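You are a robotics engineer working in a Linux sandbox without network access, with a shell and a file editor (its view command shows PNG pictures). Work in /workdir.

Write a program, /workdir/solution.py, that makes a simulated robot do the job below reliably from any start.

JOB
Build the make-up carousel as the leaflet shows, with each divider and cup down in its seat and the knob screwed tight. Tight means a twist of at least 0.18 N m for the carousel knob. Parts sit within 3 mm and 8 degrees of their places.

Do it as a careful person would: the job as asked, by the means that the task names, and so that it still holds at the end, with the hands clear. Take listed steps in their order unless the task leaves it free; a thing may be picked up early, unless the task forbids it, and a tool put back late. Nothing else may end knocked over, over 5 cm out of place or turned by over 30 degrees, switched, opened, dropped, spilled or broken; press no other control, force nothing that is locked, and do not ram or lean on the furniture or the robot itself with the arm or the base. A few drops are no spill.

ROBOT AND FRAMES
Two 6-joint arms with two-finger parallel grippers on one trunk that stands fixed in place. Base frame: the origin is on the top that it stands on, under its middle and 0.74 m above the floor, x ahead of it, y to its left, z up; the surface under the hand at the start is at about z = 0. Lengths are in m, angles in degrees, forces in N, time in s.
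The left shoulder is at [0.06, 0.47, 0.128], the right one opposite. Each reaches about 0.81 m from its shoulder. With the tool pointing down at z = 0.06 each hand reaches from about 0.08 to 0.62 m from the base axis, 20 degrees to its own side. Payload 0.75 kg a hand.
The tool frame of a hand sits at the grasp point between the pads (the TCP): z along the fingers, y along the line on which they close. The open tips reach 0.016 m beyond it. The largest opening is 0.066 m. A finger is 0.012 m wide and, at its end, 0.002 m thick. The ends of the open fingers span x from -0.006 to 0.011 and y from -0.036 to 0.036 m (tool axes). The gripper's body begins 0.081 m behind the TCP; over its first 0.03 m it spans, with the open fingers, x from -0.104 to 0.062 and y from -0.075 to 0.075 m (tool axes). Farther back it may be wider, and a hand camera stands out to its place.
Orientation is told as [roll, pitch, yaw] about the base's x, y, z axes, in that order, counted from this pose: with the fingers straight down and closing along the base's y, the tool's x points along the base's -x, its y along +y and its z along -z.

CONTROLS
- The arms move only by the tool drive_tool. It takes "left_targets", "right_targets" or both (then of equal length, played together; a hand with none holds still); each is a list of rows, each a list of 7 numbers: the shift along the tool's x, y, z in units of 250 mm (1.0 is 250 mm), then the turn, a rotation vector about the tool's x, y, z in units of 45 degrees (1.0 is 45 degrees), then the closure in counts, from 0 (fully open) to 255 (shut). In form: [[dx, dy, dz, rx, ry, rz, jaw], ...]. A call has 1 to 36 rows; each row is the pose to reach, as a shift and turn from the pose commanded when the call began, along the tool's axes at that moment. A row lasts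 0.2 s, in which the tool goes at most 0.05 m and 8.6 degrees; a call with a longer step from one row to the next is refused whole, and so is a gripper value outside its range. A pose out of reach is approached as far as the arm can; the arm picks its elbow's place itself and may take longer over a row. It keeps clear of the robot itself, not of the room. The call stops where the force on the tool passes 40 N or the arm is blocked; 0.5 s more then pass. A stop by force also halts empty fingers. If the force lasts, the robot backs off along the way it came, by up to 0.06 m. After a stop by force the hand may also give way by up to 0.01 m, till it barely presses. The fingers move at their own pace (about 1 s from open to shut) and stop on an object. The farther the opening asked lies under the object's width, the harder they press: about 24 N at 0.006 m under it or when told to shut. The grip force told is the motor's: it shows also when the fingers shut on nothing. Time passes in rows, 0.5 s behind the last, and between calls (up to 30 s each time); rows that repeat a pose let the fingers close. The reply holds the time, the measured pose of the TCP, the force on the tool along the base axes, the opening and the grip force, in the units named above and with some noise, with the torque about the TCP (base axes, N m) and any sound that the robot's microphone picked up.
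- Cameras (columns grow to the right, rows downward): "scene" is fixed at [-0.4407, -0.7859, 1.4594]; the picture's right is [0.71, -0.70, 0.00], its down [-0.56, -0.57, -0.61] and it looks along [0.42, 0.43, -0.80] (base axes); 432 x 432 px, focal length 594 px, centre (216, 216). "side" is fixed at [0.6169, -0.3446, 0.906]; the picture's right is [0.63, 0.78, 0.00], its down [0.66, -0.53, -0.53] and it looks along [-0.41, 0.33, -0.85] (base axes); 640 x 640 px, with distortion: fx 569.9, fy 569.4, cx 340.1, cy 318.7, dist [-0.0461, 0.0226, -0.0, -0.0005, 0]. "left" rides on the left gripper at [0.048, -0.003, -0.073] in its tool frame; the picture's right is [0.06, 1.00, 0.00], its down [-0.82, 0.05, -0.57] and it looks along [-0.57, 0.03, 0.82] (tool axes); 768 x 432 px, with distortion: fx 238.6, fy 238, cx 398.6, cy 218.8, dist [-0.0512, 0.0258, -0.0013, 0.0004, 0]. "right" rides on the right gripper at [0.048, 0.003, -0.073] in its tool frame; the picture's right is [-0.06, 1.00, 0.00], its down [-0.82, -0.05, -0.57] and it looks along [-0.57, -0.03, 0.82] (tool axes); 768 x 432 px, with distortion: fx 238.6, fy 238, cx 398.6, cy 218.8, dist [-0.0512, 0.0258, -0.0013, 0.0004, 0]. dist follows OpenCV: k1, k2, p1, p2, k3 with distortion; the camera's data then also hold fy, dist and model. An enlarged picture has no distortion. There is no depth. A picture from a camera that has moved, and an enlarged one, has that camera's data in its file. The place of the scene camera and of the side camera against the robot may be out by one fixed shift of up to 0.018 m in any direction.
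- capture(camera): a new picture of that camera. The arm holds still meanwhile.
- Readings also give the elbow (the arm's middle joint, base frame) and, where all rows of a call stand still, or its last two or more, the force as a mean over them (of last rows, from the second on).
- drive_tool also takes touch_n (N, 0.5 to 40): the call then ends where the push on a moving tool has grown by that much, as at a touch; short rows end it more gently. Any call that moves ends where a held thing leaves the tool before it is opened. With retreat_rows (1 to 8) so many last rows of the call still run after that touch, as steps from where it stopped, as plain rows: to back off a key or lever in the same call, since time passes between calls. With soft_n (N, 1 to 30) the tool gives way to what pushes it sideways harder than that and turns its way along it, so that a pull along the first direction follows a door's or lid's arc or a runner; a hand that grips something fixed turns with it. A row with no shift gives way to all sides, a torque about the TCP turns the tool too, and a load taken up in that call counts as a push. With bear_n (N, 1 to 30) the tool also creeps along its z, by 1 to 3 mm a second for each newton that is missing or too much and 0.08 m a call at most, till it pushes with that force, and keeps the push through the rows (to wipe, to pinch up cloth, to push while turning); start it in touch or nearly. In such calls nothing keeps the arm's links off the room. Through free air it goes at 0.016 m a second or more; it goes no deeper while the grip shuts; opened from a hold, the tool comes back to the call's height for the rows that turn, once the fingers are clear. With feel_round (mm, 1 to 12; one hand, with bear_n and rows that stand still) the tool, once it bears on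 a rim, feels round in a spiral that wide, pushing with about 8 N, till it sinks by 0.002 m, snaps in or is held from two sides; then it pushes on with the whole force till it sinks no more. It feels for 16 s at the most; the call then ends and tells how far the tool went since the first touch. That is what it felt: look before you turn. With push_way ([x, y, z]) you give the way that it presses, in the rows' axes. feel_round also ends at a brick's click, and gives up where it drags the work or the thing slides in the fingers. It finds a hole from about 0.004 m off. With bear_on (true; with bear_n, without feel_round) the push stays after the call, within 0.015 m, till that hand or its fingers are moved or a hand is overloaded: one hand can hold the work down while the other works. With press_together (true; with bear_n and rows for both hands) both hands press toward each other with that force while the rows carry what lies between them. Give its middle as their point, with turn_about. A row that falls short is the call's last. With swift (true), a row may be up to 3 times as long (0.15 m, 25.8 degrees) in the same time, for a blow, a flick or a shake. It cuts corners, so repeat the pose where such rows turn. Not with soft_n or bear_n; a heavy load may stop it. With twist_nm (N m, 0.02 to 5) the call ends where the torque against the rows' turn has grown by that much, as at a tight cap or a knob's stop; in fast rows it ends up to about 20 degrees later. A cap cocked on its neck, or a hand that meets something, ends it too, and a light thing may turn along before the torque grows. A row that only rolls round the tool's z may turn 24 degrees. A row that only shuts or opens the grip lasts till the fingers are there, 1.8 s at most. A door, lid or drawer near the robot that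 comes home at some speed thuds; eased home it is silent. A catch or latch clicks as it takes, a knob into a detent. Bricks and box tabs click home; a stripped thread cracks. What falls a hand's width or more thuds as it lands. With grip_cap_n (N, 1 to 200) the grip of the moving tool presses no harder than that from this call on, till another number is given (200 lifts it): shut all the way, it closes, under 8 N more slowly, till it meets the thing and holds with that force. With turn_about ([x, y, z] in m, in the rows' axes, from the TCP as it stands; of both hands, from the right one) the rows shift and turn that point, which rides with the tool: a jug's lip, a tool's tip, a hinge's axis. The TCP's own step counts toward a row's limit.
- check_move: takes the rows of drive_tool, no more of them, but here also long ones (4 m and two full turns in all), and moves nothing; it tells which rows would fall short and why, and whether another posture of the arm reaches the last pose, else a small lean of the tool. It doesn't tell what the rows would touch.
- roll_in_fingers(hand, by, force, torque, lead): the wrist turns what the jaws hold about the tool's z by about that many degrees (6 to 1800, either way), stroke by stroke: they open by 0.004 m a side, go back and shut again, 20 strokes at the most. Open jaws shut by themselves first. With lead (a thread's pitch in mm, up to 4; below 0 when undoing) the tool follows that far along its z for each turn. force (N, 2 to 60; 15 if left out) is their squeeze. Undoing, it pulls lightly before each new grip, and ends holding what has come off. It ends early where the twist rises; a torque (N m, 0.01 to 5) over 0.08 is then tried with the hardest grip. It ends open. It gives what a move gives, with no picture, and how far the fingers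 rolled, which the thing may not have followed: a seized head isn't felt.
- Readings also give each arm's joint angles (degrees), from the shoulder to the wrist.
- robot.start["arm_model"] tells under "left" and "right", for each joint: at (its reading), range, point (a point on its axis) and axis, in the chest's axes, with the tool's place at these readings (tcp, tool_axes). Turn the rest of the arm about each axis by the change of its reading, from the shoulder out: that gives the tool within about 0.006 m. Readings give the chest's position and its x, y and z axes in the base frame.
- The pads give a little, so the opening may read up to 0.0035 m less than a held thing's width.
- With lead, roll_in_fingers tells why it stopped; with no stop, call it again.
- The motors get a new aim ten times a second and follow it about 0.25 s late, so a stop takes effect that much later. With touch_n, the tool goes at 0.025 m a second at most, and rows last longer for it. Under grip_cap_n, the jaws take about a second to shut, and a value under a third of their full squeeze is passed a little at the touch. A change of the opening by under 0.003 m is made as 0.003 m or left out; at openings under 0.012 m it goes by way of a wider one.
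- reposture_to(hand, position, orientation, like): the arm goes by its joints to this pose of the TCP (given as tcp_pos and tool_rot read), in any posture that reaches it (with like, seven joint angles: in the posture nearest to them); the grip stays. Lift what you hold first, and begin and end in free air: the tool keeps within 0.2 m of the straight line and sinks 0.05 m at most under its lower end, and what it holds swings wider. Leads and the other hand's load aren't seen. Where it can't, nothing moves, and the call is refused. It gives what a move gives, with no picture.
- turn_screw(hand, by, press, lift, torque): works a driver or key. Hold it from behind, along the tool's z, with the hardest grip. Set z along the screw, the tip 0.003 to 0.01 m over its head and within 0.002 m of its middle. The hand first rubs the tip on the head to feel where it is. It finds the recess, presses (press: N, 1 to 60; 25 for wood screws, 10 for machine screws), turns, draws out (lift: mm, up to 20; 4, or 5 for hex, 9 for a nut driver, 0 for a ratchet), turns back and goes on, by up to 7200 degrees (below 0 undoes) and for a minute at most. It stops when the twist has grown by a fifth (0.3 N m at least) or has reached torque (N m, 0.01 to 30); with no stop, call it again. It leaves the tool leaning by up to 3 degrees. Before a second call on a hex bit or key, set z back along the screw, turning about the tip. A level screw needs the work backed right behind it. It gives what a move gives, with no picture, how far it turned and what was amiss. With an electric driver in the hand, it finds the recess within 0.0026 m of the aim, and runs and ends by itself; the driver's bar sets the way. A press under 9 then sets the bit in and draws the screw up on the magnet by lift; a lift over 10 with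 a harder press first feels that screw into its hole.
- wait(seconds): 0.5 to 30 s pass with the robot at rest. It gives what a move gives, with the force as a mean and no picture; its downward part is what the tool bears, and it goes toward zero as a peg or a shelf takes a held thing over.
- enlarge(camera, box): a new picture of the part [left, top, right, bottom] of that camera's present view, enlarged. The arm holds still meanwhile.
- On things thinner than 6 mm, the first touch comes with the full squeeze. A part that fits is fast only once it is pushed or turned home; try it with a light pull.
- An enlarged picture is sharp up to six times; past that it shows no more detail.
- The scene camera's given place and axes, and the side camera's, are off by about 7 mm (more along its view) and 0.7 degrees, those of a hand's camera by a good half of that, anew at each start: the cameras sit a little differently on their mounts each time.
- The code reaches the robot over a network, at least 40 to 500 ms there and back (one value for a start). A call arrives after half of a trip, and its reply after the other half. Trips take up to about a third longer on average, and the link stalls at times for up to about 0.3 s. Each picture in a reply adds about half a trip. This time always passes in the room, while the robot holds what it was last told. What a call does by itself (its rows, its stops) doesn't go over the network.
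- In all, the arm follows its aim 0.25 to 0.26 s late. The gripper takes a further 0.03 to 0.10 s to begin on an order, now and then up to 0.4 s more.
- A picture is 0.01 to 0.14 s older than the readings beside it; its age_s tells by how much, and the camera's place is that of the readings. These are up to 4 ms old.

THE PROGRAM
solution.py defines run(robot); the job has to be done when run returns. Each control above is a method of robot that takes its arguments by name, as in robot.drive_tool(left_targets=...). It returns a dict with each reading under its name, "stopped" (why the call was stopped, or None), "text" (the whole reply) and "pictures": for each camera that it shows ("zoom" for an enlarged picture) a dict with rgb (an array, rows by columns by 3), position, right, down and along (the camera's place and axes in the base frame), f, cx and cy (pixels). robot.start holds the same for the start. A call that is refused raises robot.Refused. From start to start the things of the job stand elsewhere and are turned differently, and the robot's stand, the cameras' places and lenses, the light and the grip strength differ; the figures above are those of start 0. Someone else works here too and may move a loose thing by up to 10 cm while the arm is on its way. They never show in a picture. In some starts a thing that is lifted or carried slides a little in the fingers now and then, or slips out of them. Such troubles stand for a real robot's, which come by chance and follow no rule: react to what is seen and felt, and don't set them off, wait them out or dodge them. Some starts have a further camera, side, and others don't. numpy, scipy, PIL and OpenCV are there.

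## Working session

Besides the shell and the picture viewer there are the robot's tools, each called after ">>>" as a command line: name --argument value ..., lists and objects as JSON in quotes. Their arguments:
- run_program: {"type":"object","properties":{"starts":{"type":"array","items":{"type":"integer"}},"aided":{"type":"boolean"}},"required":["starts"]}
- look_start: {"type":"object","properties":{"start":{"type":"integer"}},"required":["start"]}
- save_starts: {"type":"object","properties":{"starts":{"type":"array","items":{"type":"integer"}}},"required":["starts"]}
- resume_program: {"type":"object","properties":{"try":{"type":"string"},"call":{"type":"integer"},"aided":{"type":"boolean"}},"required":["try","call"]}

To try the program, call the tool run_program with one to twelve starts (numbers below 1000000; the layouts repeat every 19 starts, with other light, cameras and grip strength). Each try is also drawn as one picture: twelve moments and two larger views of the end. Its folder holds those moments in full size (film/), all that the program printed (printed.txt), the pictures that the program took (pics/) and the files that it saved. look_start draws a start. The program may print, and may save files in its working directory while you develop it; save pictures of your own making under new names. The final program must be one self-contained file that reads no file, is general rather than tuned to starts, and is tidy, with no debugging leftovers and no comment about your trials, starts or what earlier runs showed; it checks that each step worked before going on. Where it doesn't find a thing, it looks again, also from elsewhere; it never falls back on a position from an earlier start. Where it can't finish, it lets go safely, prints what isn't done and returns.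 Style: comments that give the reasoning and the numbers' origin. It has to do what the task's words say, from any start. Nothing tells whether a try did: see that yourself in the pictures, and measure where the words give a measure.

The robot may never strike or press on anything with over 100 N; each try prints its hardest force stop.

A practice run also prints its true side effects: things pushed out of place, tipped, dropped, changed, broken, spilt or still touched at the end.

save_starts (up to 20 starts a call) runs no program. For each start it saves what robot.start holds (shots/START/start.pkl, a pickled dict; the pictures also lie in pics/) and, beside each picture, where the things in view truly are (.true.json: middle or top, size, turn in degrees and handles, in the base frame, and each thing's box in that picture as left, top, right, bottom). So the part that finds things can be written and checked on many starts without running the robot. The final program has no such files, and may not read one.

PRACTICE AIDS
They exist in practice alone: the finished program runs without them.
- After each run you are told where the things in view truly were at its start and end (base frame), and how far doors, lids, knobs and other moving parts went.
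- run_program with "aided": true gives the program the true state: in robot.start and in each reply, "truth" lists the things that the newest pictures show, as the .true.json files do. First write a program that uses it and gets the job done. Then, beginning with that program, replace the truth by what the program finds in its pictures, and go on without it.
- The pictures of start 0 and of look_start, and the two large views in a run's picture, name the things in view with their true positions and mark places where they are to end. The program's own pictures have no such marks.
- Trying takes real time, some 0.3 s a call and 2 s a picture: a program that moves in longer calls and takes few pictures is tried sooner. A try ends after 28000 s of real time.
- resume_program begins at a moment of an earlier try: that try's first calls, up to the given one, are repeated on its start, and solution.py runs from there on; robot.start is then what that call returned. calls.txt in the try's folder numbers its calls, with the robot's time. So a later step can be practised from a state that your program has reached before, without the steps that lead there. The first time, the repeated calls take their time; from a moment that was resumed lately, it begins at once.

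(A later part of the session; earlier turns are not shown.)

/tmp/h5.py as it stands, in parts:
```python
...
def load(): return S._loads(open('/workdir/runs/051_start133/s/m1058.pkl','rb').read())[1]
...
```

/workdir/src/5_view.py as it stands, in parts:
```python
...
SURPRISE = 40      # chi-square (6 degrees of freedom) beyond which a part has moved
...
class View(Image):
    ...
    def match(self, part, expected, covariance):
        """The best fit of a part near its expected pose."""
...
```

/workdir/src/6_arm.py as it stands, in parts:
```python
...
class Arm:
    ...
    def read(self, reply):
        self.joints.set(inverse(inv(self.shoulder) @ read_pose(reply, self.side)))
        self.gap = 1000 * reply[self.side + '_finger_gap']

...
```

View /tmp/e298.png

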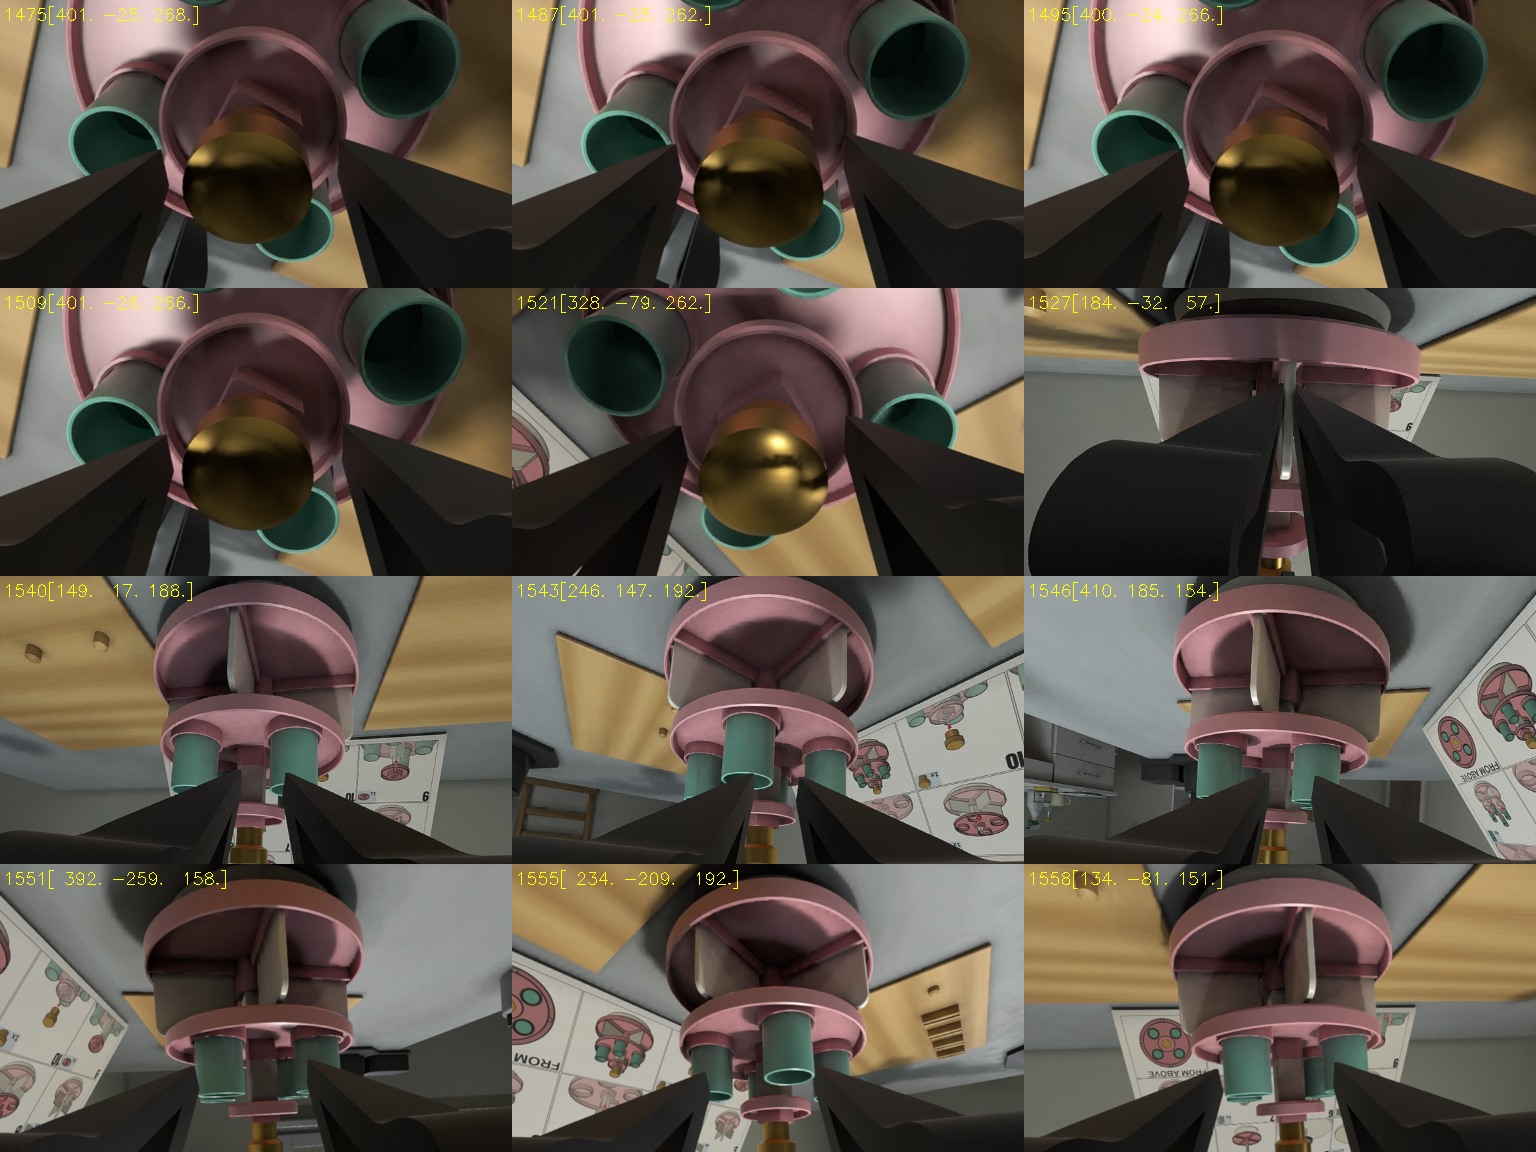

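```bash
cd /workdir; python3 - <<'E'
import glob,json,cv2,numpy as np
for s,n in (260,16),:
    F=sorted(glob.glob(f'/workdir/runs/057_start{s}/pics/*zoom.png'),key=lambda f:int(f.split('/')[-1].split('_')[0]))[-n:]
    I=[]
    for f in F:
        im=cv2.resize(cv2.imread(f),(448,252)); j=json.load(open(f[:-3]+'json'))
        cv2.putText(im,f.split('/')[-1][:4]+str(np.round(np.array(j['position'])*1000)),(3,20),0,.55,(0,255,255),1); I.append(im)
    cv2.imwrite(f'/tmp/e{s}.png',np.vstack([np.hstack(I[k:k+4]) for k in range(0,n,4)]))
E
grep -n "def track" -A48 src/5_view.py; grep -n "def match" -A40 src/5_view.py
```

```text
181:    def track(self, part):
182-        """Updates a known part. True: seen. False: not where it should be. None: out of sight."""
183-        expected, covariance = self.scene.expect(self.camera, part)
184-        covariance += np.diag(SHAPE_SLACK**2)
185-        score, T = self.match(part, expected, covariance)
186-        if score is None:
187-            return None
188-        # A middling fit may be partly on the wrong edges, or the part has slid. A wider search
189-        # meets more false fits, the more so with few samples, and has to be clearly better.
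190-        if score < SURE_FIT:
191-            wide = 0, expected
192-            for _ in range(2):
193-                again = self.match(part, wide[1], covariance + part.play(MOVED))
194-                wide = again if (again[0] or 0) > wide[0] else wide
195-            samples = len(self.visible(part.shape, wide[1], part))
196-            distant = part.is_held() and part.parent is not self.arm.tool
197-            if wide[0] > max(score, GOOD_FIT + 0.05 * distant) + 0.05 + 3 / (samples + 1):
198-                score, T = wide
199-        # The long round rim of a tray gives a middling fit however the tray is turned.
200-        if (score < SURE_FIT + 0.08 and part.kind in ('turntable', 'cup tray')
201-                and not part.is_held()):
202-            again = self.match(part, self.spun(part, T), covariance + part.play(MOVED / 5))
203-            if (again[0] or 0) > max(score, GOOD_FIT) + 0.08:
204-                score, T = again
205-        if score > GOOD_FIT:
206-            self.take(part, T, score)
207-        return score > GOOD_FIT
208-
209-    def take(self, part, T, score):
210-        self.measurement = self.measure(part, T)
211-        self.surprised = not self.scene.update(self.camera, part, *self.measurement, SURPRISE)
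212-        if self.surprised:
213-            part.loosen(MOVED)
214-            self.scene.update(self.camera, part, *self.measurement)
215-        part.trust, part.score = part.trust + score, score
216-
217-    def seeds(self, shape, count):
218-        """Places in the room, at the part's height, that show its colour and edges all round."""
219-        camera = self.camera.place()
220-        pixels = np.mgrid[4:self.size[0]:4, 4:self.size[1]:4].reshape(2, -1).T
221-        rays = np.c_[(pixels - self.centre) / self.f, np.ones(len(pixels))]
222-        height = min(shape.height / 2, 20) + BOARD / 2
223-        depth = (camera[2, 3] - height) / np.maximum(-rays @ camera[2, :3], 0.3)
224-        places = apply(camera, rays * depth[:, None])
225-        radius = shape.radius * self.f / depth
226-
227-        def window_mean(layer, size):
228-            total = cv2.integral(layer.astype(np.float32))
229-            (x0, y0), (x1, y1) = (np.clip(pixels + side * size[:, None], 0, self.size).astype(int).T
141:    def match(self, part, expected, covariance):
142-        """The best fit of a part near its expected pose."""
143-        shape = part.shape
144-        samples = self.visible(shape, expected, part)
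145-        if len(samples) < 20:
146-            return None, expected
147-        poses = [expected @ from_vector(v) for v in SCATTER @ np.linalg.cholesky(covariance).T]
148-        pixels = self.project(np.array([apply(T, samples[:, 0]) for T in poses]))
149-        doubt = np.sqrt(pixels.var(0).sum(1).mean())
150-        cell = int(np.clip(doubt / 5, 1, 6))
151-        slid = sorted((self.slide(samples, T, cell, min(2 * doubt, 14 * cell))
152-                       for T in [expected] + poses), key=lambda result: -result[0])
153-        fits = [self.refine(shape, T, expected, covariance, reach, part)
154-                for T, reach in [(expected, min(2 + 2 * doubt, 10)), (slid[0][1], 3 + 3 * cell)]
155-                + [(T, 2 + 2 * cell) for _, T in slid[1:3]]]
156-
157-        def merit(result):
158-            miss = to_vector(inv(expected) @ result[1])
159-            return result[0] - 0.002 * miss @ np.linalg.solve(covariance, miss)
160-        return max(fits, key=merit)
161-
162-    def measure(self, part, T):
163-        """The equations of the fit at T, weakened for errors that all its samples share."""
164-        samples = self.visible(part.shape, T, part)
165-        A, b = self.equations(samples[:, 0], self.find_edges(samples, T, 2), T, 1)
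166-        # The shapes are good to 0.15 mm. An error in size reads as one in distance.
167-        size = np.sqrt(samples[:, 0].var(0).sum())
168-        depth = inv(T)[:3, 3] * 0.1 / size
169-        shared = np.diag(np.r_[np.full(3, 0.15), np.full(3, 0.1 / size + 0.03 * DEG)]**2)
170-        shared[:3, :3] += np.outer(depth, depth)
171-        weaken = inv(np.eye(6) + A @ shared)
172-        return T, weaken @ A, weaken @ b
173-
174-    def spun(self, part, T):
175-        """T turned about its axis to where the part matches best."""
176-        turns = (T @ turn('z', angle) for angle in np.arange(-45, 45, 2) * DEG)
177-        views = ((self.visible(part.shape, T, part), T) for T in turns)
178-        return max((self.slide(samples, T, 2, 2) for samples, T in views if len(samples)),
179-                   key=lambda result: result[0], default=(0, T))[1]
180-
181-    def track(self, part):
```

View /tmp/e260.png

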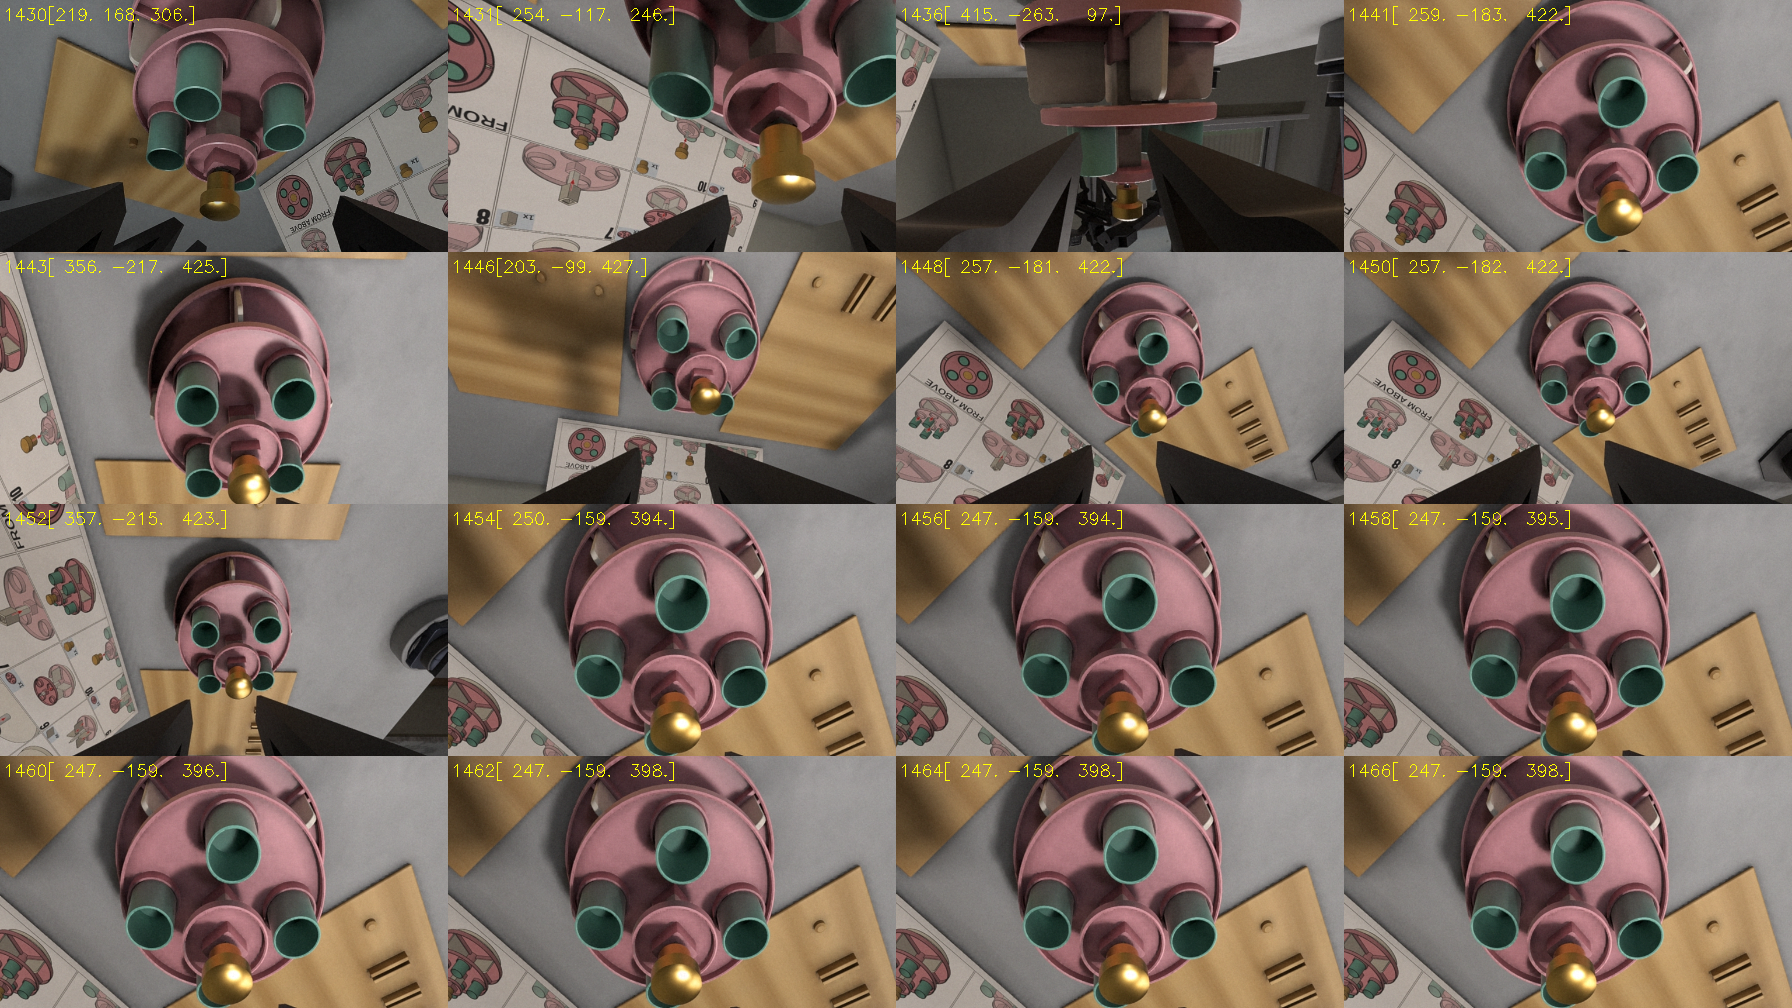

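```bash
cd /workdir; python3 - <<'E'
import glob,json,cv2,numpy as np
for s,n in (260,16),:
    F=sorted(glob.glob(f'/workdir/runs/057_start{s}/pics/*zoom.png'),key=lambda f:int(f.split('/')[-1].split('_')[0]))[-30:-14]
    I=[]
    for f in F:
        im=cv2.resize(cv2.imread(f),(400,225)); j=json.load(open(f[:-3]+'json'))
        cv2.putText(im,f.split('/')[-1][:4]+str(np.round(np.array(j['position'])*1000)),(3,20),0,.55,(0,255,255),1); I.append(im)
    cv2.imwrite(f'/tmp/e{s}.png',np.vstack([np.hstack(I[k:k+4]) for k in range(0,n,4)]))
E
sed -n 1,140p src/5_view.py; cat dev/t42.py; grep -n "^MOVED\|^GOOD_FIT\|^SURE_FIT\|^SURPRISE" src/*.py; grep -n "def look" -A22 src/6_arm.py; grep -n "def outline" -A14 src/7_job.py
```

```text
# ---------------------------------------------------------------------------
# Following and finding parts in a hand camera's picture
# ---------------------------------------------------------------------------

BOARD = 6.0        # thickness of the boards that most parts stand on
GOOD_FIT = 0.55    # a right fit has 0.7 to 0.95 of its samples on edges, a wrong one under 0.5
SURE_FIT = 0.68
SURPRISE = 40      # chi-square (6 degrees of freedom) beyond which a part has moved
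SHAPE_SLACK, MOVED = spread(0.4, 0.4, 0.3, 0.3), spread(5, 5, 5, 5)
# Fixed random directions, to try a fit from several sides of an uncertain pose.
SCATTER = np.random.default_rng(0).normal(size=(24, 6))
# How far the axis of a fallen part leans: flat on the table, or with one end on a board.
FALLEN = {'sleeve': (90, 68), 'cup': (90,), 'knob': (76,)}


def colour_mask(rgb, colour):
    """Grey, cream and wood lie on one line of hues; pink and green lie off it, gold beyond."""
    level = np.log(rgb + 6)
    yellow = level[..., 1] - level[..., 2]
    red = level[..., 0] - level[..., 1] - yellow / 2
    if colour == 'pink':
        return (red > 0.13) & (yellow < 0.3)
    if colour == 'green':
        return (red < -0.13) & (level[..., 1] > level[..., 0] + 0.05)
    if colour == 'gold':
        return yellow > 0.56
    return (abs(red) < 0.13) & (yellow < (0.25 if colour == 'dark' else 0.36))


def resting(shape, T):
    """T moved so that the part lies on z = 0, with its middle over the origin."""
    x, y, _ = apply(T, shape.middle)
    return shift(-x, -y, -apply(T, shape.cloud)[:, 2].min()) @ T


@functools.cache
def rest_poses(kind):
    """The ways in which a part may lie: upright, leaning on a board's edge, or fallen over."""
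    shape = SHAPES[kind]
    period = 360 // shape.symmetry if shape.symmetry else 1
    attitudes = [(0, 0, yaw) for yaw in range(0, period, 15)]
    if kind not in ('foot', 'divider'):
        attitudes += itertools.product(range(0, 360, 60), [15 if shape.radius < 30 else 8],
                                       range(0, period, 23))
    span = 180 if shape.colour == 'cream' else 360  # both ends of a cream part are alike
    attitudes += itertools.product(range(0, span, 18), FALLEN.get(kind, ()), [0])
    poses = [turn('z', way * DEG) @ turn('y', tilt * DEG) @ turn('z', yaw * DEG)
             for way, tilt, yaw in attitudes]
    if kind == 'divider':
        poses += [turn('z', yaw * DEG) @ turn('x', 90 * DEG) for yaw in range(0, 180, 15)]
    return [resting(shape, T) for T in poses]


def in_work_area(shape, points):
    """The stretch of table before the robot and short of the leaflet, which shows parts too.

    The leaflet's white lower edge, at about x = 505, would pass for a cream part.
    """
    far = 488 if shape.colour == 'cream' else 515
    return (points[..., 0] > 0) & (points[..., 0] < far) & (abs(points[..., 1]) < 560)


class View(Image):
    """A picture of an arm's camera. It must be used up before that arm moves on."""

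    def __init__(self, arm, picture):
        super().__init__(picture)
        self.arm, self.scene, self.camera = arm, arm.scene, arm.camera
        self.masks = {}

    def unobstructed(self, points, own=None):
        """Which points show: in the picture, and behind no hand and no part but `own`."""
        free = self.inside(self.project(points)) & (points[:, 2] > 20)
        to_camera = inv(self.camera.place())
        rays = points / norm(points, axis=1)[:, None]
        for part in self.scene.known(but=[own]):
            T = to_camera @ part.place()
            middle = apply(T, part.shape.middle)
            near = free & (norm(np.cross(rays, middle), axis=1) < part.shape.reach)
            if near.any():
                free[near] = ~part.shape.hides(apply(inv(T), points[near]), inv(T)[:3, 3])
        for arm in self.scene.arms:
            T = inv(to_camera @ arm.tool.place())
            bodies = finger_bodies(arm.gap) if arm is self.arm else hand_bodies(arm.gap)
            for body, offset in bodies:
                free &= ~body.hides(apply(T, points) - offset, T[:3, 3] - offset, grow=0.7)
        return free

    def visible(self, shape, T, own=None):
        samples, place = shape.samples(inv(T)[:3, 3]), self.camera.place() @ T
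        if shape is SHAPES['divider'] and place[2, 3] < 20 and lean(place) < 30 * DEG:
            samples = samples[samples[:, 0, 2] > 10]  # the rails on its board hide the rest
        return samples[self.unobstructed(apply(T, samples[:, 0]), own)]

    def coverage(self, shape, T, own=None):
        """The share of the part's near side that nothing else hides."""
        return self.unobstructed(apply(T, shape.samples(inv(T)[:3, 3])[:, 0]), own).mean()

    def colour_share(self, shape, T):
        """How much of the part's visible surface has the part's colour."""
        eye, mask = inv(T)[:3, 3], self.mask(shape.colour)
        if shape.colour == 'cream':
            heights = apply(self.camera.place() @ T, shape.cloud)[:, 2]
            points = shape.cloud[heights > heights.max() - 4]
            mask = cv2.dilate(mask.astype(np.uint8), np.ones((5, 5)))
        else:
            points = 0.85 * shape.cloud[::1 + len(shape.cloud) // 120] + 0.15 * shape.middle
            points = points[shape.hides(eye + 1.5 * (points - eye), eye, grow=0)]
        points = apply(T, points)
        points = points[self.unobstructed(points * (1 - 5 / norm(eye)))]
        columns, rows = self.project(points).round().astype(int).T
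        return mask[rows, columns].sum() / (len(points) + 1)

    def mask(self, colour):
        if colour not in self.masks:
            self.masks[colour] = colour_mask(self.rgb, colour)
            if colour == 'cream':  # facing up, it has far more blue than table or wood round it
                blue = self.rgb[..., 2]
                half = int(np.clip(10 * self.f / self.camera.place()[2, 3], 10, 40))
                around = cv2.medianBlur(blue[::4, ::4].astype(np.uint8), 2 * half + 1)
                self.masks[colour] &= blue > 1.22 * cv2.resize(around, self.size) + 3
        return self.masks[colour]

    def scale(self, shape, T):
        """Pixels per mm at the part."""
        return self.f / max(apply(T, shape.middle)[2], 40)

    def refine(self, shape, T, expected, covariance, reach, own=None):
        """Fits from T, narrowing down from `reach` px. Gives a score (0..1) and the pose."""
        information = inv(covariance)
        for reaches in [reach * 0.65**k for k in range(8) if reach * 0.65**k > 3.5], [3, 2], None:
            samples = self.visible(shape, T, own)
            if len(samples) < 20:
                return 0, T
            if reaches is not None:
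                T = self.fit(samples, T, expected, information, reaches)
        # A few samples match by chance more easily than many.
        return self.support(samples, T) * len(samples) / (len(samples) + 8), T

import sys,re,glob,numpy as np
np.set_printoptions(precision=2,suppress=True,linewidth=200,floatmode='fixed',sign=' ')
free,rel=[],{}
for d in sorted(glob.glob('/workdir/runs/%s_start*'%sys.argv[1])):
    R=[eval(l) for l in open(d+'/arm.txt')]
    last={}
    for c,side,t,held,q0,qa,q,F,M in R:
        e=np.array(qa[-1])-q
        if len(qa)>8 and np.abs(np.array(q)-q0).max()>10: free.append(e)
        if side in last and last[side][0] and not held: rel.setdefault(last[side][0],[]).append(last[side][1])
        last[side]=held,e
print('free'); print(np.percentile(free,[1,10,50,90,99],axis=0))
for k,v in rel.items(): print(k,len(v),'min',np.min(v,0),'max',np.max(v,0))
src/5_view.py:7:GOOD_FIT = 0.55    # a right fit has 0.7 to 0.95 of its samples on edges, a wrong one under 0.5
src/5_view.py:8:SURE_FIT = 0.68
src/5_view.py:9:SURPRISE = 40      # chi-square (6 degrees of freedom) beyond which a part has moved
290:    def look(self, points=None):
291-        """A picture, enlarged to what it takes to show these points, or all above the fingers."""
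292-        box = np.array([[96.0, 0], [700, 340]])
293-        if points is not None:
294-            seen = apply(inv(self.camera.place()), points)
295-            flat = seen[:, :2] / np.maximum(seen[:, 2:], 10)
296-            flat = flat * (1 + self.lens['dist'][0] * np.minimum((flat**2).sum(1), 1))[:, None]
297-            pixels = np.clip(flat * self.lens['f'] + [self.lens['cx'], self.lens['cy']],
298-                             0, [768, 432])
299-            # The picture comes back as 16 : 9, and sharp up to six times.
300-            rows = np.clip(max(np.ptp(pixels, axis=0) * [9 / 16, 1]) + 12, 80, 432)
301-            half = np.array([8 / 9, 0.5]) * rows
302-            middle = np.clip((pixels.min(0) + pixels.max(0)) / 2, half, [768, 432] - half)
303-            box = np.array([middle - half, middle + half])
304-        reply = self.robot.enlarge(camera=self.side, box=box.round().astype(int).ravel().tolist())
305-        picture = reply['pictures']['zoom']
306-        # The arm creeps on a little after a reading, so the picture tells the posture better. The
307-        # places in the pictures are off by a steady millimetre or so against the readings.
308-        tool = inv(self.shoulder) @ camera_pose(picture) @ inv(self.mount)
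309-        self.skews.append((tool - forward(self.q))[:3, 3])
310-        self.arrive(inverse(shift(*-np.mean(self.skews, 0)) @ tool))
311-        return View(self, picture)
312-
36:    def outline(self, camera, parts):
37-        """Points that bound these parts, with room for how unsure they are from this camera."""
38-        points = []
39-        for part in parts:
40-            doubt = 2.5 * np.sqrt(np.diag(self.scene.expect(camera, part)[1])[:3].max()) + 3
41-            corners = part.shape.hull.corners
42-            outward = corners - part.shape.middle
43-            points.append(apply(part.place(),
44-                                corners + doubt * outward / norm(outward, axis=1)[:, None]))
45-        return np.concatenate(points)
46-
47-    def other(self, arm):
48-        return self.right if arm is self.left else self.left
49-
50-    def nearer(self, point):
```

View /tmp/e260.png

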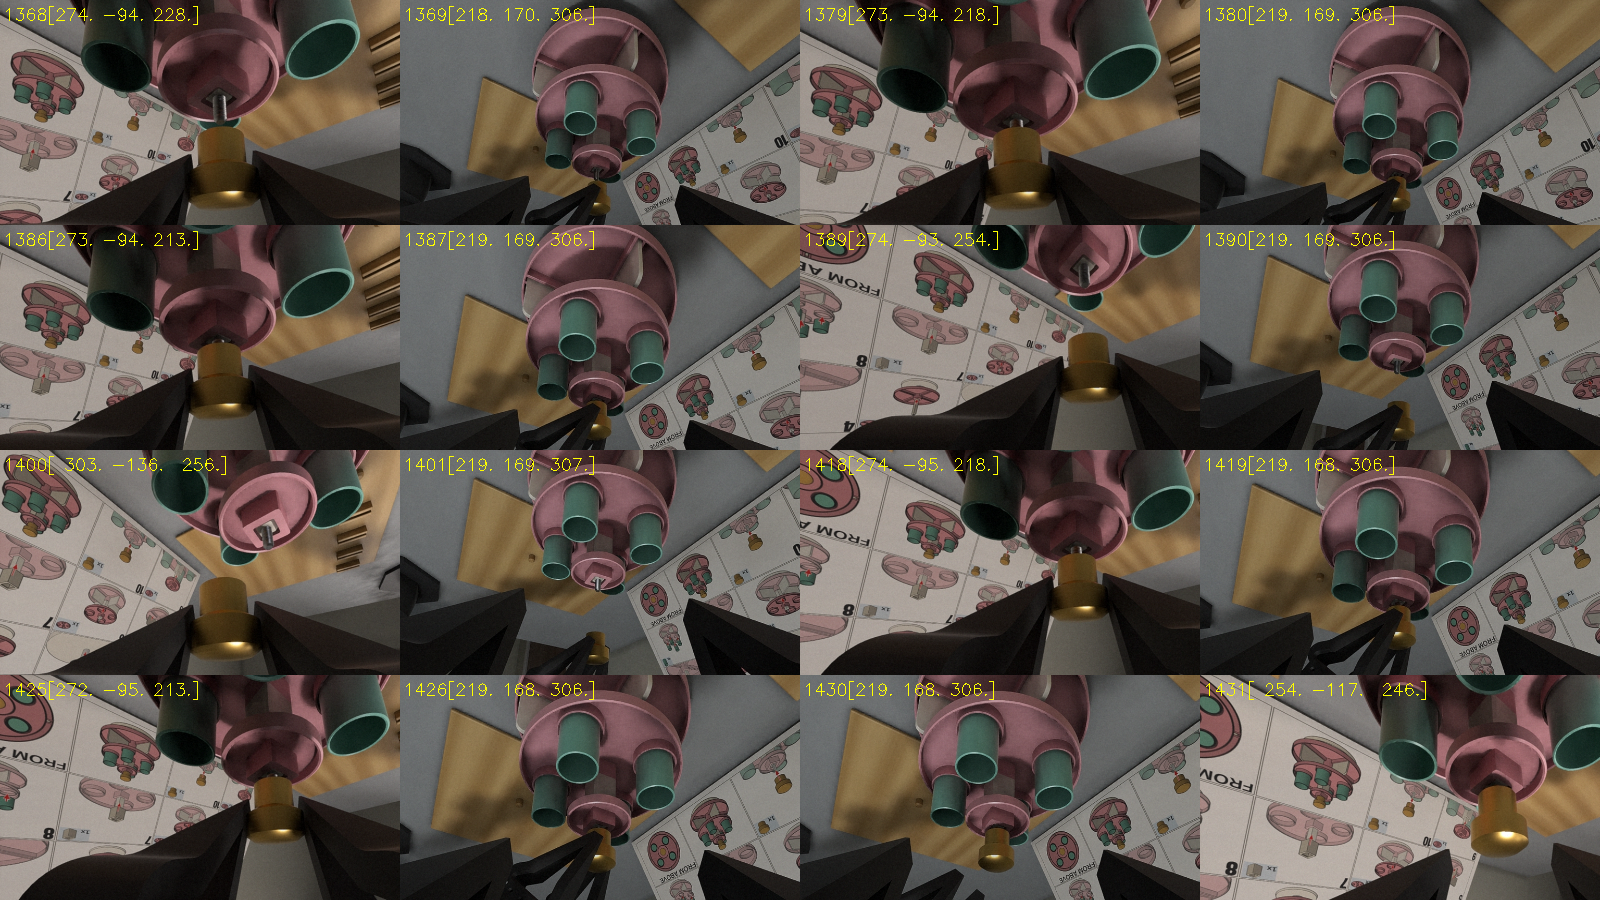

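```bash
cd /workdir; cat > /tmp/st.py <<'E'
import re,glob,numpy as np,collections
ev=[];alln=collections.defaultdict(list)
for f in sorted(glob.glob('/workdir/runs/0[45]*/dev.log')):
    if f.split('/')[-2]<'044': continue
    stage='';view='';grp=[]
    L=open(f).read().split('\n')
    for i,l in enumerate(L):
        if l.startswith('== mount') or l.startswith('== fasten') or l.startswith('== leaning'): stage=l.split(' call')[0][3:]
        if l.startswith('-- view'): view=l; grp=[]
        m=re.match(r'   match (turntable|cup tray|dish|foot) ([\d.]+) n=(\d+) d \[(.*?)\]',l)
        if m:
            grp.append((m[1],float(m[2]),int(m[3]),np.array(m[4].split(),float)))
            if m[1]=='turntable' and len([g for g in grp if g[0]=='turntable'])==1: alln[stage].append((int(m[3]),float(m[2])))
        m=re.match(r'   SURPRISE (turntable|cup tray|dish|foot)',l)
        if m and stage not in('','mount ring','mount turntable'):
            g=[x for x in grp if x[0]==m[1]]
            if g and (len(g)>1) and max(np.abs(x[3][:3]).max() for x in g)>3: print(f.split('/')[-2],stage,view.split()[2:4],m[1],' | '.join(f'{x[1]:.2f} n={x[2]} {np.abs(x[3][:3]).max():.0f}mm {np.abs(x[3][3:]).max():.0f}d' for x in g))
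for k,v in alln.items():
    v=np.array(v); print(k,len(v),[(f'<{b}',int(((v[:,0]>=a)&(v[:,0]<b)).sum()),round(float(np.mean(v[(v[:,0]>=a)&(v[:,0]<b),1]<0.68)),2) if ((v[:,0]>=a)&(v[:,0]<b)).any() else 0) for a,b in((0,40),(40,60),(60,100),(100,150),(150,250),(250,9999))])
E
python3 /tmp/st.py | cut -c1-230 | tail -70; ls -t dev/t*.py | head -5; grep -l "pics" dev/*.py; cat dev/leanoff.py
```

```text
047_start100 mount cup tray ['177', 'right'] cup tray 0.32 n=448 2mm 1d | 0.65 n=445 7mm 1d | 0.66 n=445 0mm 0d
047_start101 mount cup tray ['166', 'right'] cup tray 0.20 n=491 0mm 1d | 0.65 n=491 6mm 1d | 0.66 n=491 0mm 0d
047_start97 mount cup tray ['156', 'right'] cup tray 0.44 n=505 2mm 0d | 0.66 n=508 5mm 4d | 0.67 n=508 0mm 0d
050_start127 fasten ['290', 'right'] dish 0.32 n=167 4mm 0d | 0.71 n=175 5mm 6d | 0.71 n=175 0mm 0d
050_start127 fasten ['298', 'right'] dish 0.31 n=199 3mm 0d | 0.68 n=199 5mm 1d | 0.68 n=199 0mm 0d
050_start128 leaning ['303', 'right'] turntable 0.65 n=262 4mm 0d | 0.66 n=262 4mm 0d | 0.67 n=260 0mm 0d | 0.66 n=258 0mm 1d
050_start128 leaning ['304', 'right'] turntable 0.67 n=292 4mm 0d | 0.66 n=293 4mm 0d | 0.66 n=292 0mm 0d | 0.68 n=292 1mm 1d
051_start146 mount cup tray ['164', 'right'] cup tray 0.44 n=461 3mm 1d | 0.47 n=463 4mm 1d | 0.66 n=465 0mm 2d
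055_start223 leaning ['310', 'right'] turntable 0.61 n=294 4mm 1d | 0.62 n=294 4mm 1d | 0.63 n=294 0mm 0d | 0.63 n=294 1mm 1d
 557 [('<40', 0, 0), ('<60', 0, 0), ('<100', 0, 0), ('<150', 0, 0), ('<250', 0, 0), ('<9999', 557, 0.0)]
mount turntable 991 [('<40', 0, 0), ('<60', 0, 0), ('<100', 0, 0), ('<150', 0, 0), ('<250', 0, 0), ('<9999', 991, 0.0)]
mount sleeve 1711 [('<40', 115, 0.21), ('<60', 77, 0.27), ('<100', 225, 0.46), ('<150', 34, 0.09), ('<250', 43, 0.05), ('<9999', 1217, 0.04)]
mount divider 4077 [('<40', 0, 0), ('<60', 0, 0), ('<100', 0, 0), ('<150', 0, 0), ('<250', 5, 0.0), ('<9999', 4072, 0.0)]
mount cup tray 611 [('<40', 61, 0.13), ('<60', 0, 0), ('<100', 67, 0.28), ('<150', 64, 0.02), ('<250', 4, 0.25), ('<9999', 415, 0.07)]
mount cup 2938 [('<40', 9, 0.33), ('<60', 73, 0.56), ('<100', 707, 0.69), ('<150', 188, 0.02), ('<250', 660, 0.07), ('<9999', 1301, 0.27)]
mount dish 653 [('<40', 78, 0.26), ('<60', 93, 0.03), ('<100', 55, 0.02), ('<150', 5, 0.0), ('<250', 113, 0.03), ('<9999', 309, 0.15)]
mount knob 486 [('<40', 70, 0.51), ('<60', 74, 0.04), ('<100', 2, 0.0), ('<150', 2, 1.0), ('<250', 129, 0.03), ('<9999', 209, 0.04)]
fasten 297 [('<40', 0, 0), ('<60', 0, 0), ('<100', 0, 0), ('<150', 0, 0), ('<250', 2, 1.0), ('<9999', 295, 0.65)]
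leaning 456 [('<40', 0, 0), ('<60', 0, 0), ('<100', 0, 0), ('<150', 0, 0), ('<250', 7, 0.29), ('<9999', 449, 0.39)]
dev/tail.py
dev/trunk.py
dev/t42.py
dev/t41.py
dev/t40.py
dev/chk.py
dev/geo.py
dev/off.py
dev/sheet.py
dev/t1.py
dev/t11.py
dev/t2.py
dev/t20.py
dev/t32.py
dev/t33.py
dev/t4.py
dev/t5.py
dev/t6.py
# sideways and radial offset of seated dividers against their tilt, averaged over the rounding
import sys,re,glob,numpy as np
rows=[]
for d in sorted(sum((glob.glob('/workdir/runs/%s_start*'%r) for r in sys.argv[1:]),[])):
    try: L=open(d+'/truth.txt').read().split('\n')
    except FileNotFoundError: continue
    tt=None; T=[]
    for l in L:
        if not l: continue
        p=np.array(eval(re.search(r'\[.*\]',l)[0])); t=re.search(r'tilt (\S+)',l)[1]; y=l.split()[-1]
        T.append((int(l.split()[0]),l,p,float(t) if t!='None' else 0,float(y) if y!='None' else 0))
    for c,l,p,t,y in T:
        if 'divider' in l and p[2]==57:
            tt=[x for x in T if 'turntable tray' in x[1] and x[0]==c]
            if not tt or tt[0][3]>0: continue
            v=(p-tt[0][2])[:2]; an=(np.degrees(np.arctan2(v[1],v[0]))-tt[0][4]+45)%90-45; r=np.hypot(*v)
            if abs(r-49.5)<4: rows.append((t,r*np.cos(np.radians(an))-49.5,r*np.sin(np.radians(an))))
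r=np.array(rows)
for t in range(9):
    k=r[r[:,0]==t]
    if len(k): print(t,len(k),'radial %.2f sd %.2f'%(k[:,1].mean(),k[:,1].std()),'|side| %.2f sd %.2f'%(abs(k[:,2]).mean(),abs(k[:,2]).std()), 'max radial %.1f'%abs(k[:,1]).max())
```

```bash
cd /workdir; grep -h "== LEAN" runs/04[89]*/dev.log runs/05*/dev.log | python3 -c "
import sys,re,numpy as np
R=[]
for l in sys.stdin:
    m=re.match(r'== LEAN az (-?\d+) \[(.*?)\] ([\d.]+) sd ([\d.]+) true \[(.*?)\]',l)
    if m and m[5]: R.append((int(m[1]),float(m[3]),float(m[4]),float(m[5].split(',')[0])))
R=np.array(R)
for a,b in((0,15),(15,30),(30,45),(45,135),(135,181)):
    k=R[(abs(R[:,0])>=a)&(abs(R[:,0])<b)]; print(a,b,len(k),'est',np.percentile(k[:,1],[50,90,100]).round(1),'sd',np.percentile(k[:,2],[10,50,90]).round(1))
print(R[R[:,3]>1])
"; python3 - <<'E'
import cv2,numpy as np
I=[cv2.imread(f'/workdir/runs/057_start298/pics/{n}_zoom.png') for n in (1546,1551,1543,1555)]
I=[np.clip(255*(im/255.)**0.65,0,255).astype(np.uint8) for im in I]
cv2.imwrite('/tmp/z.png',np.vstack([np.hstack(I[:2]),np.hstack(I[2:])]))
E
cat dev/t33.py | head -30; grep -n "def viewpoint" -A26 src/6_arm.py; grep -n "def obstacles" -A22 src/6_arm.py;  grep -n "def clearance" -A26 src/6_arm.py
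```

```text
0 15 56 est [0.5 4.3 6.4] sd [1.  1.1 1.3]
15 30 9 est [0.6 2.9 4.8] sd [0.8 1.  1.1]
import sys,glob,json,re; sys.path.insert(0,'/workdir/dev'); from off import *
for run in sys.argv[1:]:
    d=f'/workdir/runs/{run.replace("/","_start")}'
    R={}
    for l in open(d+'/rec.txt'):
        c,n,k,r=eval(l); R[c]=r
    views=re.findall(r'-- view \d+ (\w+) f=\d+ call (\d+)',open(d+'/dev.log').read())
    fs=sorted(glob.glob(d+'/pics/*_zoom.json'),key=lambda f:int(f.split('/')[-1].split('_')[0]))
    _,b=S._loads(open(d+'/s/001.pkl','rb').read())
    moved={eval(l)[0]:eval(l) for l in open(d+'/arm.txt')}
    D={'left':[],'right':[]}
    for (side,c),f in zip(views[::-1],fs[::-1]):
        c=int(c); p=max(k for k in R if k<c)
        if moved[p][1]!=side:
            A=read_pose(R[p],side); C=camera_pose(json.load(open(f))); D[side].append(np.r_[(inv(A)@C)[:3,3],A[:3,:3].ravel(),(C-A)[:3,3]])
    for s,v in D.items():
        v=np.array(v); M=np.concatenate([np.c_[x[3:12].reshape(3,3),np.eye(3)] for x in v]); y=v[:,12:].ravel(); x=np.linalg.lstsq(M,y,rcond=None)[0]
        print(run,s,'start',getattr(b,s).mount[:3,3],'later',v[:,:3].mean(0),'sd',v[:,:3].std(0),'tool+world fit',x,'res',np.std(M@x-y).round(2))
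327:    def viewpoint(self, point, distance, swing=0.0, tilt=15 * DEG, floor=PEG_TOP):
328-        """A free pose near the given one from which the point shows well clear of the fingers."""
329-        points = self.obstacles()
330-        # The part of the picture above the fingertips lies about 12 degrees off the tool's z.
331-        sight = np.array([-np.sin(12 * DEG), 0, np.cos(12 * DEG)])
332-        changes = itertools.product((0, 30, 60, 110), (0, 20, -20, 45, -45), (0, 10, -10, 20, 35))
333-        for farther, aside, flatter in sorted(changes, key=lambda c: c[0] + abs(c[1]) + abs(c[2])):
334-            T = self.attitude(point, swing + aside * DEG, tilt + flatter * DEG)
335-            T[:3, 3] = point - T[:3, :3] @ (sight * (distance + farther) + self.mount[:3, 3])
336-            if (margin(self.solve(T)) > 0
337-                    and self.clearance(T, points, self.gap, self.held, floor) > 18):
338-                return T
339-        return None
340-
217:    def obstacles(self, but=(), other_hand=True):
218-        """Points on all that this hand must stay clear of."""
219-        points = [apply(part.place(), part.shape.cloud)
220-                  for part in self.scene.known(but=[self.held, *but])]
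221-        for other in self.scene.arms:
222-            if other is not self and other_hand:
223-                points += [apply(other.tool.place(), body.cloud + offset)
224-                           for body, offset in hand_bodies(other.gap)]
225-        return np.vstack(points + [POLE])
226-
227-    def clearance(self, T, points, gap, load=None, floor=PEG_TOP):
228-        """The least distance of the hand at T, and of its load, from points and surroundings.
229-
230-        A lower floor than the pegs' tops counts for the fingers alone. The leaflet rises from
231-        x = 500 and leans away from the robot.
232-        """
233-        points = apply(inv(T), points)
234-        points = points[norm(points - [0, 0, -50], axis=1) < (240 if load else 160)]
235-        base = apply(inv(T) @ self.shoulder, BASE_AXIS)
236-        links = np.linspace(self.shoulder[:2, 3], apply(T, [0, 0, -HAND_LENGTH])[:2], 30)
237-        least = min(40, norm(links, axis=1).min() - TRUNK_BERTH,
238-                    *((body.distance(base) - berth).min() for body, berth in BASE_BERTHS))
239-        for body, offset in hand_bodies(gap):
227:    def clearance(self, T, points, gap, load=None, floor=PEG_TOP):
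228-        """The least distance of the hand at T, and of its load, from points and surroundings.
229-
230-        A lower floor than the pegs' tops counts for the fingers alone. The leaflet rises from
231-        x = 500 and leans away from the robot.
232-        """
233-        points = apply(inv(T), points)
234-        points = points[norm(points - [0, 0, -50], axis=1) < (240 if load else 160)]
235-        base = apply(inv(T) @ self.shoulder, BASE_AXIS)
236-        links = np.linspace(self.shoulder[:2, 3], apply(T, [0, 0, -HAND_LENGTH])[:2], 30)
237-        least = min(40, norm(links, axis=1).min() - TRUNK_BERTH,
238-                    *((body.distance(base) - berth).min() for body, berth in BASE_BERTHS))
239-        for body, offset in hand_bodies(gap):
240-            x, _, z = apply(T, body.corners + offset).T
241-            least = min(least, z.min() - (floor if offset.any() else max(floor, PEG_TOP)),
242-                        (510 + 0.4 * z - x).min(), body.distance(points - offset).min(initial=40))
243-        if load:
244-            hull = load.shape.hull
245-            least = min(least, apply(T @ load.T, hull.corners)[:, 2].min() - floor,
246-                        hull.distance(apply(inv(load.T), points)).min(initial=least))
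247-        return least
248-
249-    def raised(self, q, height):
250-        """The posture q with the tool lifted to `height`, drawn in as far as the reach asks."""
251-        T = self.pose_at(q)
252-        T[2, 3] = max(T[2, 3], height)
253-        inward = self.shoulder[:2, 3] - T[:2, 3]Traceback (most recent call last):
  File "<string>", line 9, in <module>
    k=R[(abs(R[:,0])>=a)&(abs(R[:,0])<b)]; print(a,b,len(k),'est',np.percentile(k[:,1],[50,90,100]).round(1),'sd',np.percentile(k[:,2],[10,50,90]).round(1))
                                                                  ~~~~~~~~~~~~~^^^^^^^^^^^^^^^^^^^^
    return _quantile_unchecked(
        a, q, axis, out, overwrite_input, method, keepdims, weights)
    return _ureduce(a,
                    func=_quantile_ureduce_func,
    ...<5 lines>...
                    overwrite_input=overwrite_input,
                    method=method)
    r = func(a, **kwargs)
    result = _quantile(arr,
                       quantiles=q,
    ...<2 lines>...
                       out=out,
                       weights=wgt)
    slices_having_nans = np.isnan(arr[-1, ...])
                                  ~~~^^^^^^^^^
IndexError: index -1 is out of bounds for axis 0 with size 0
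```

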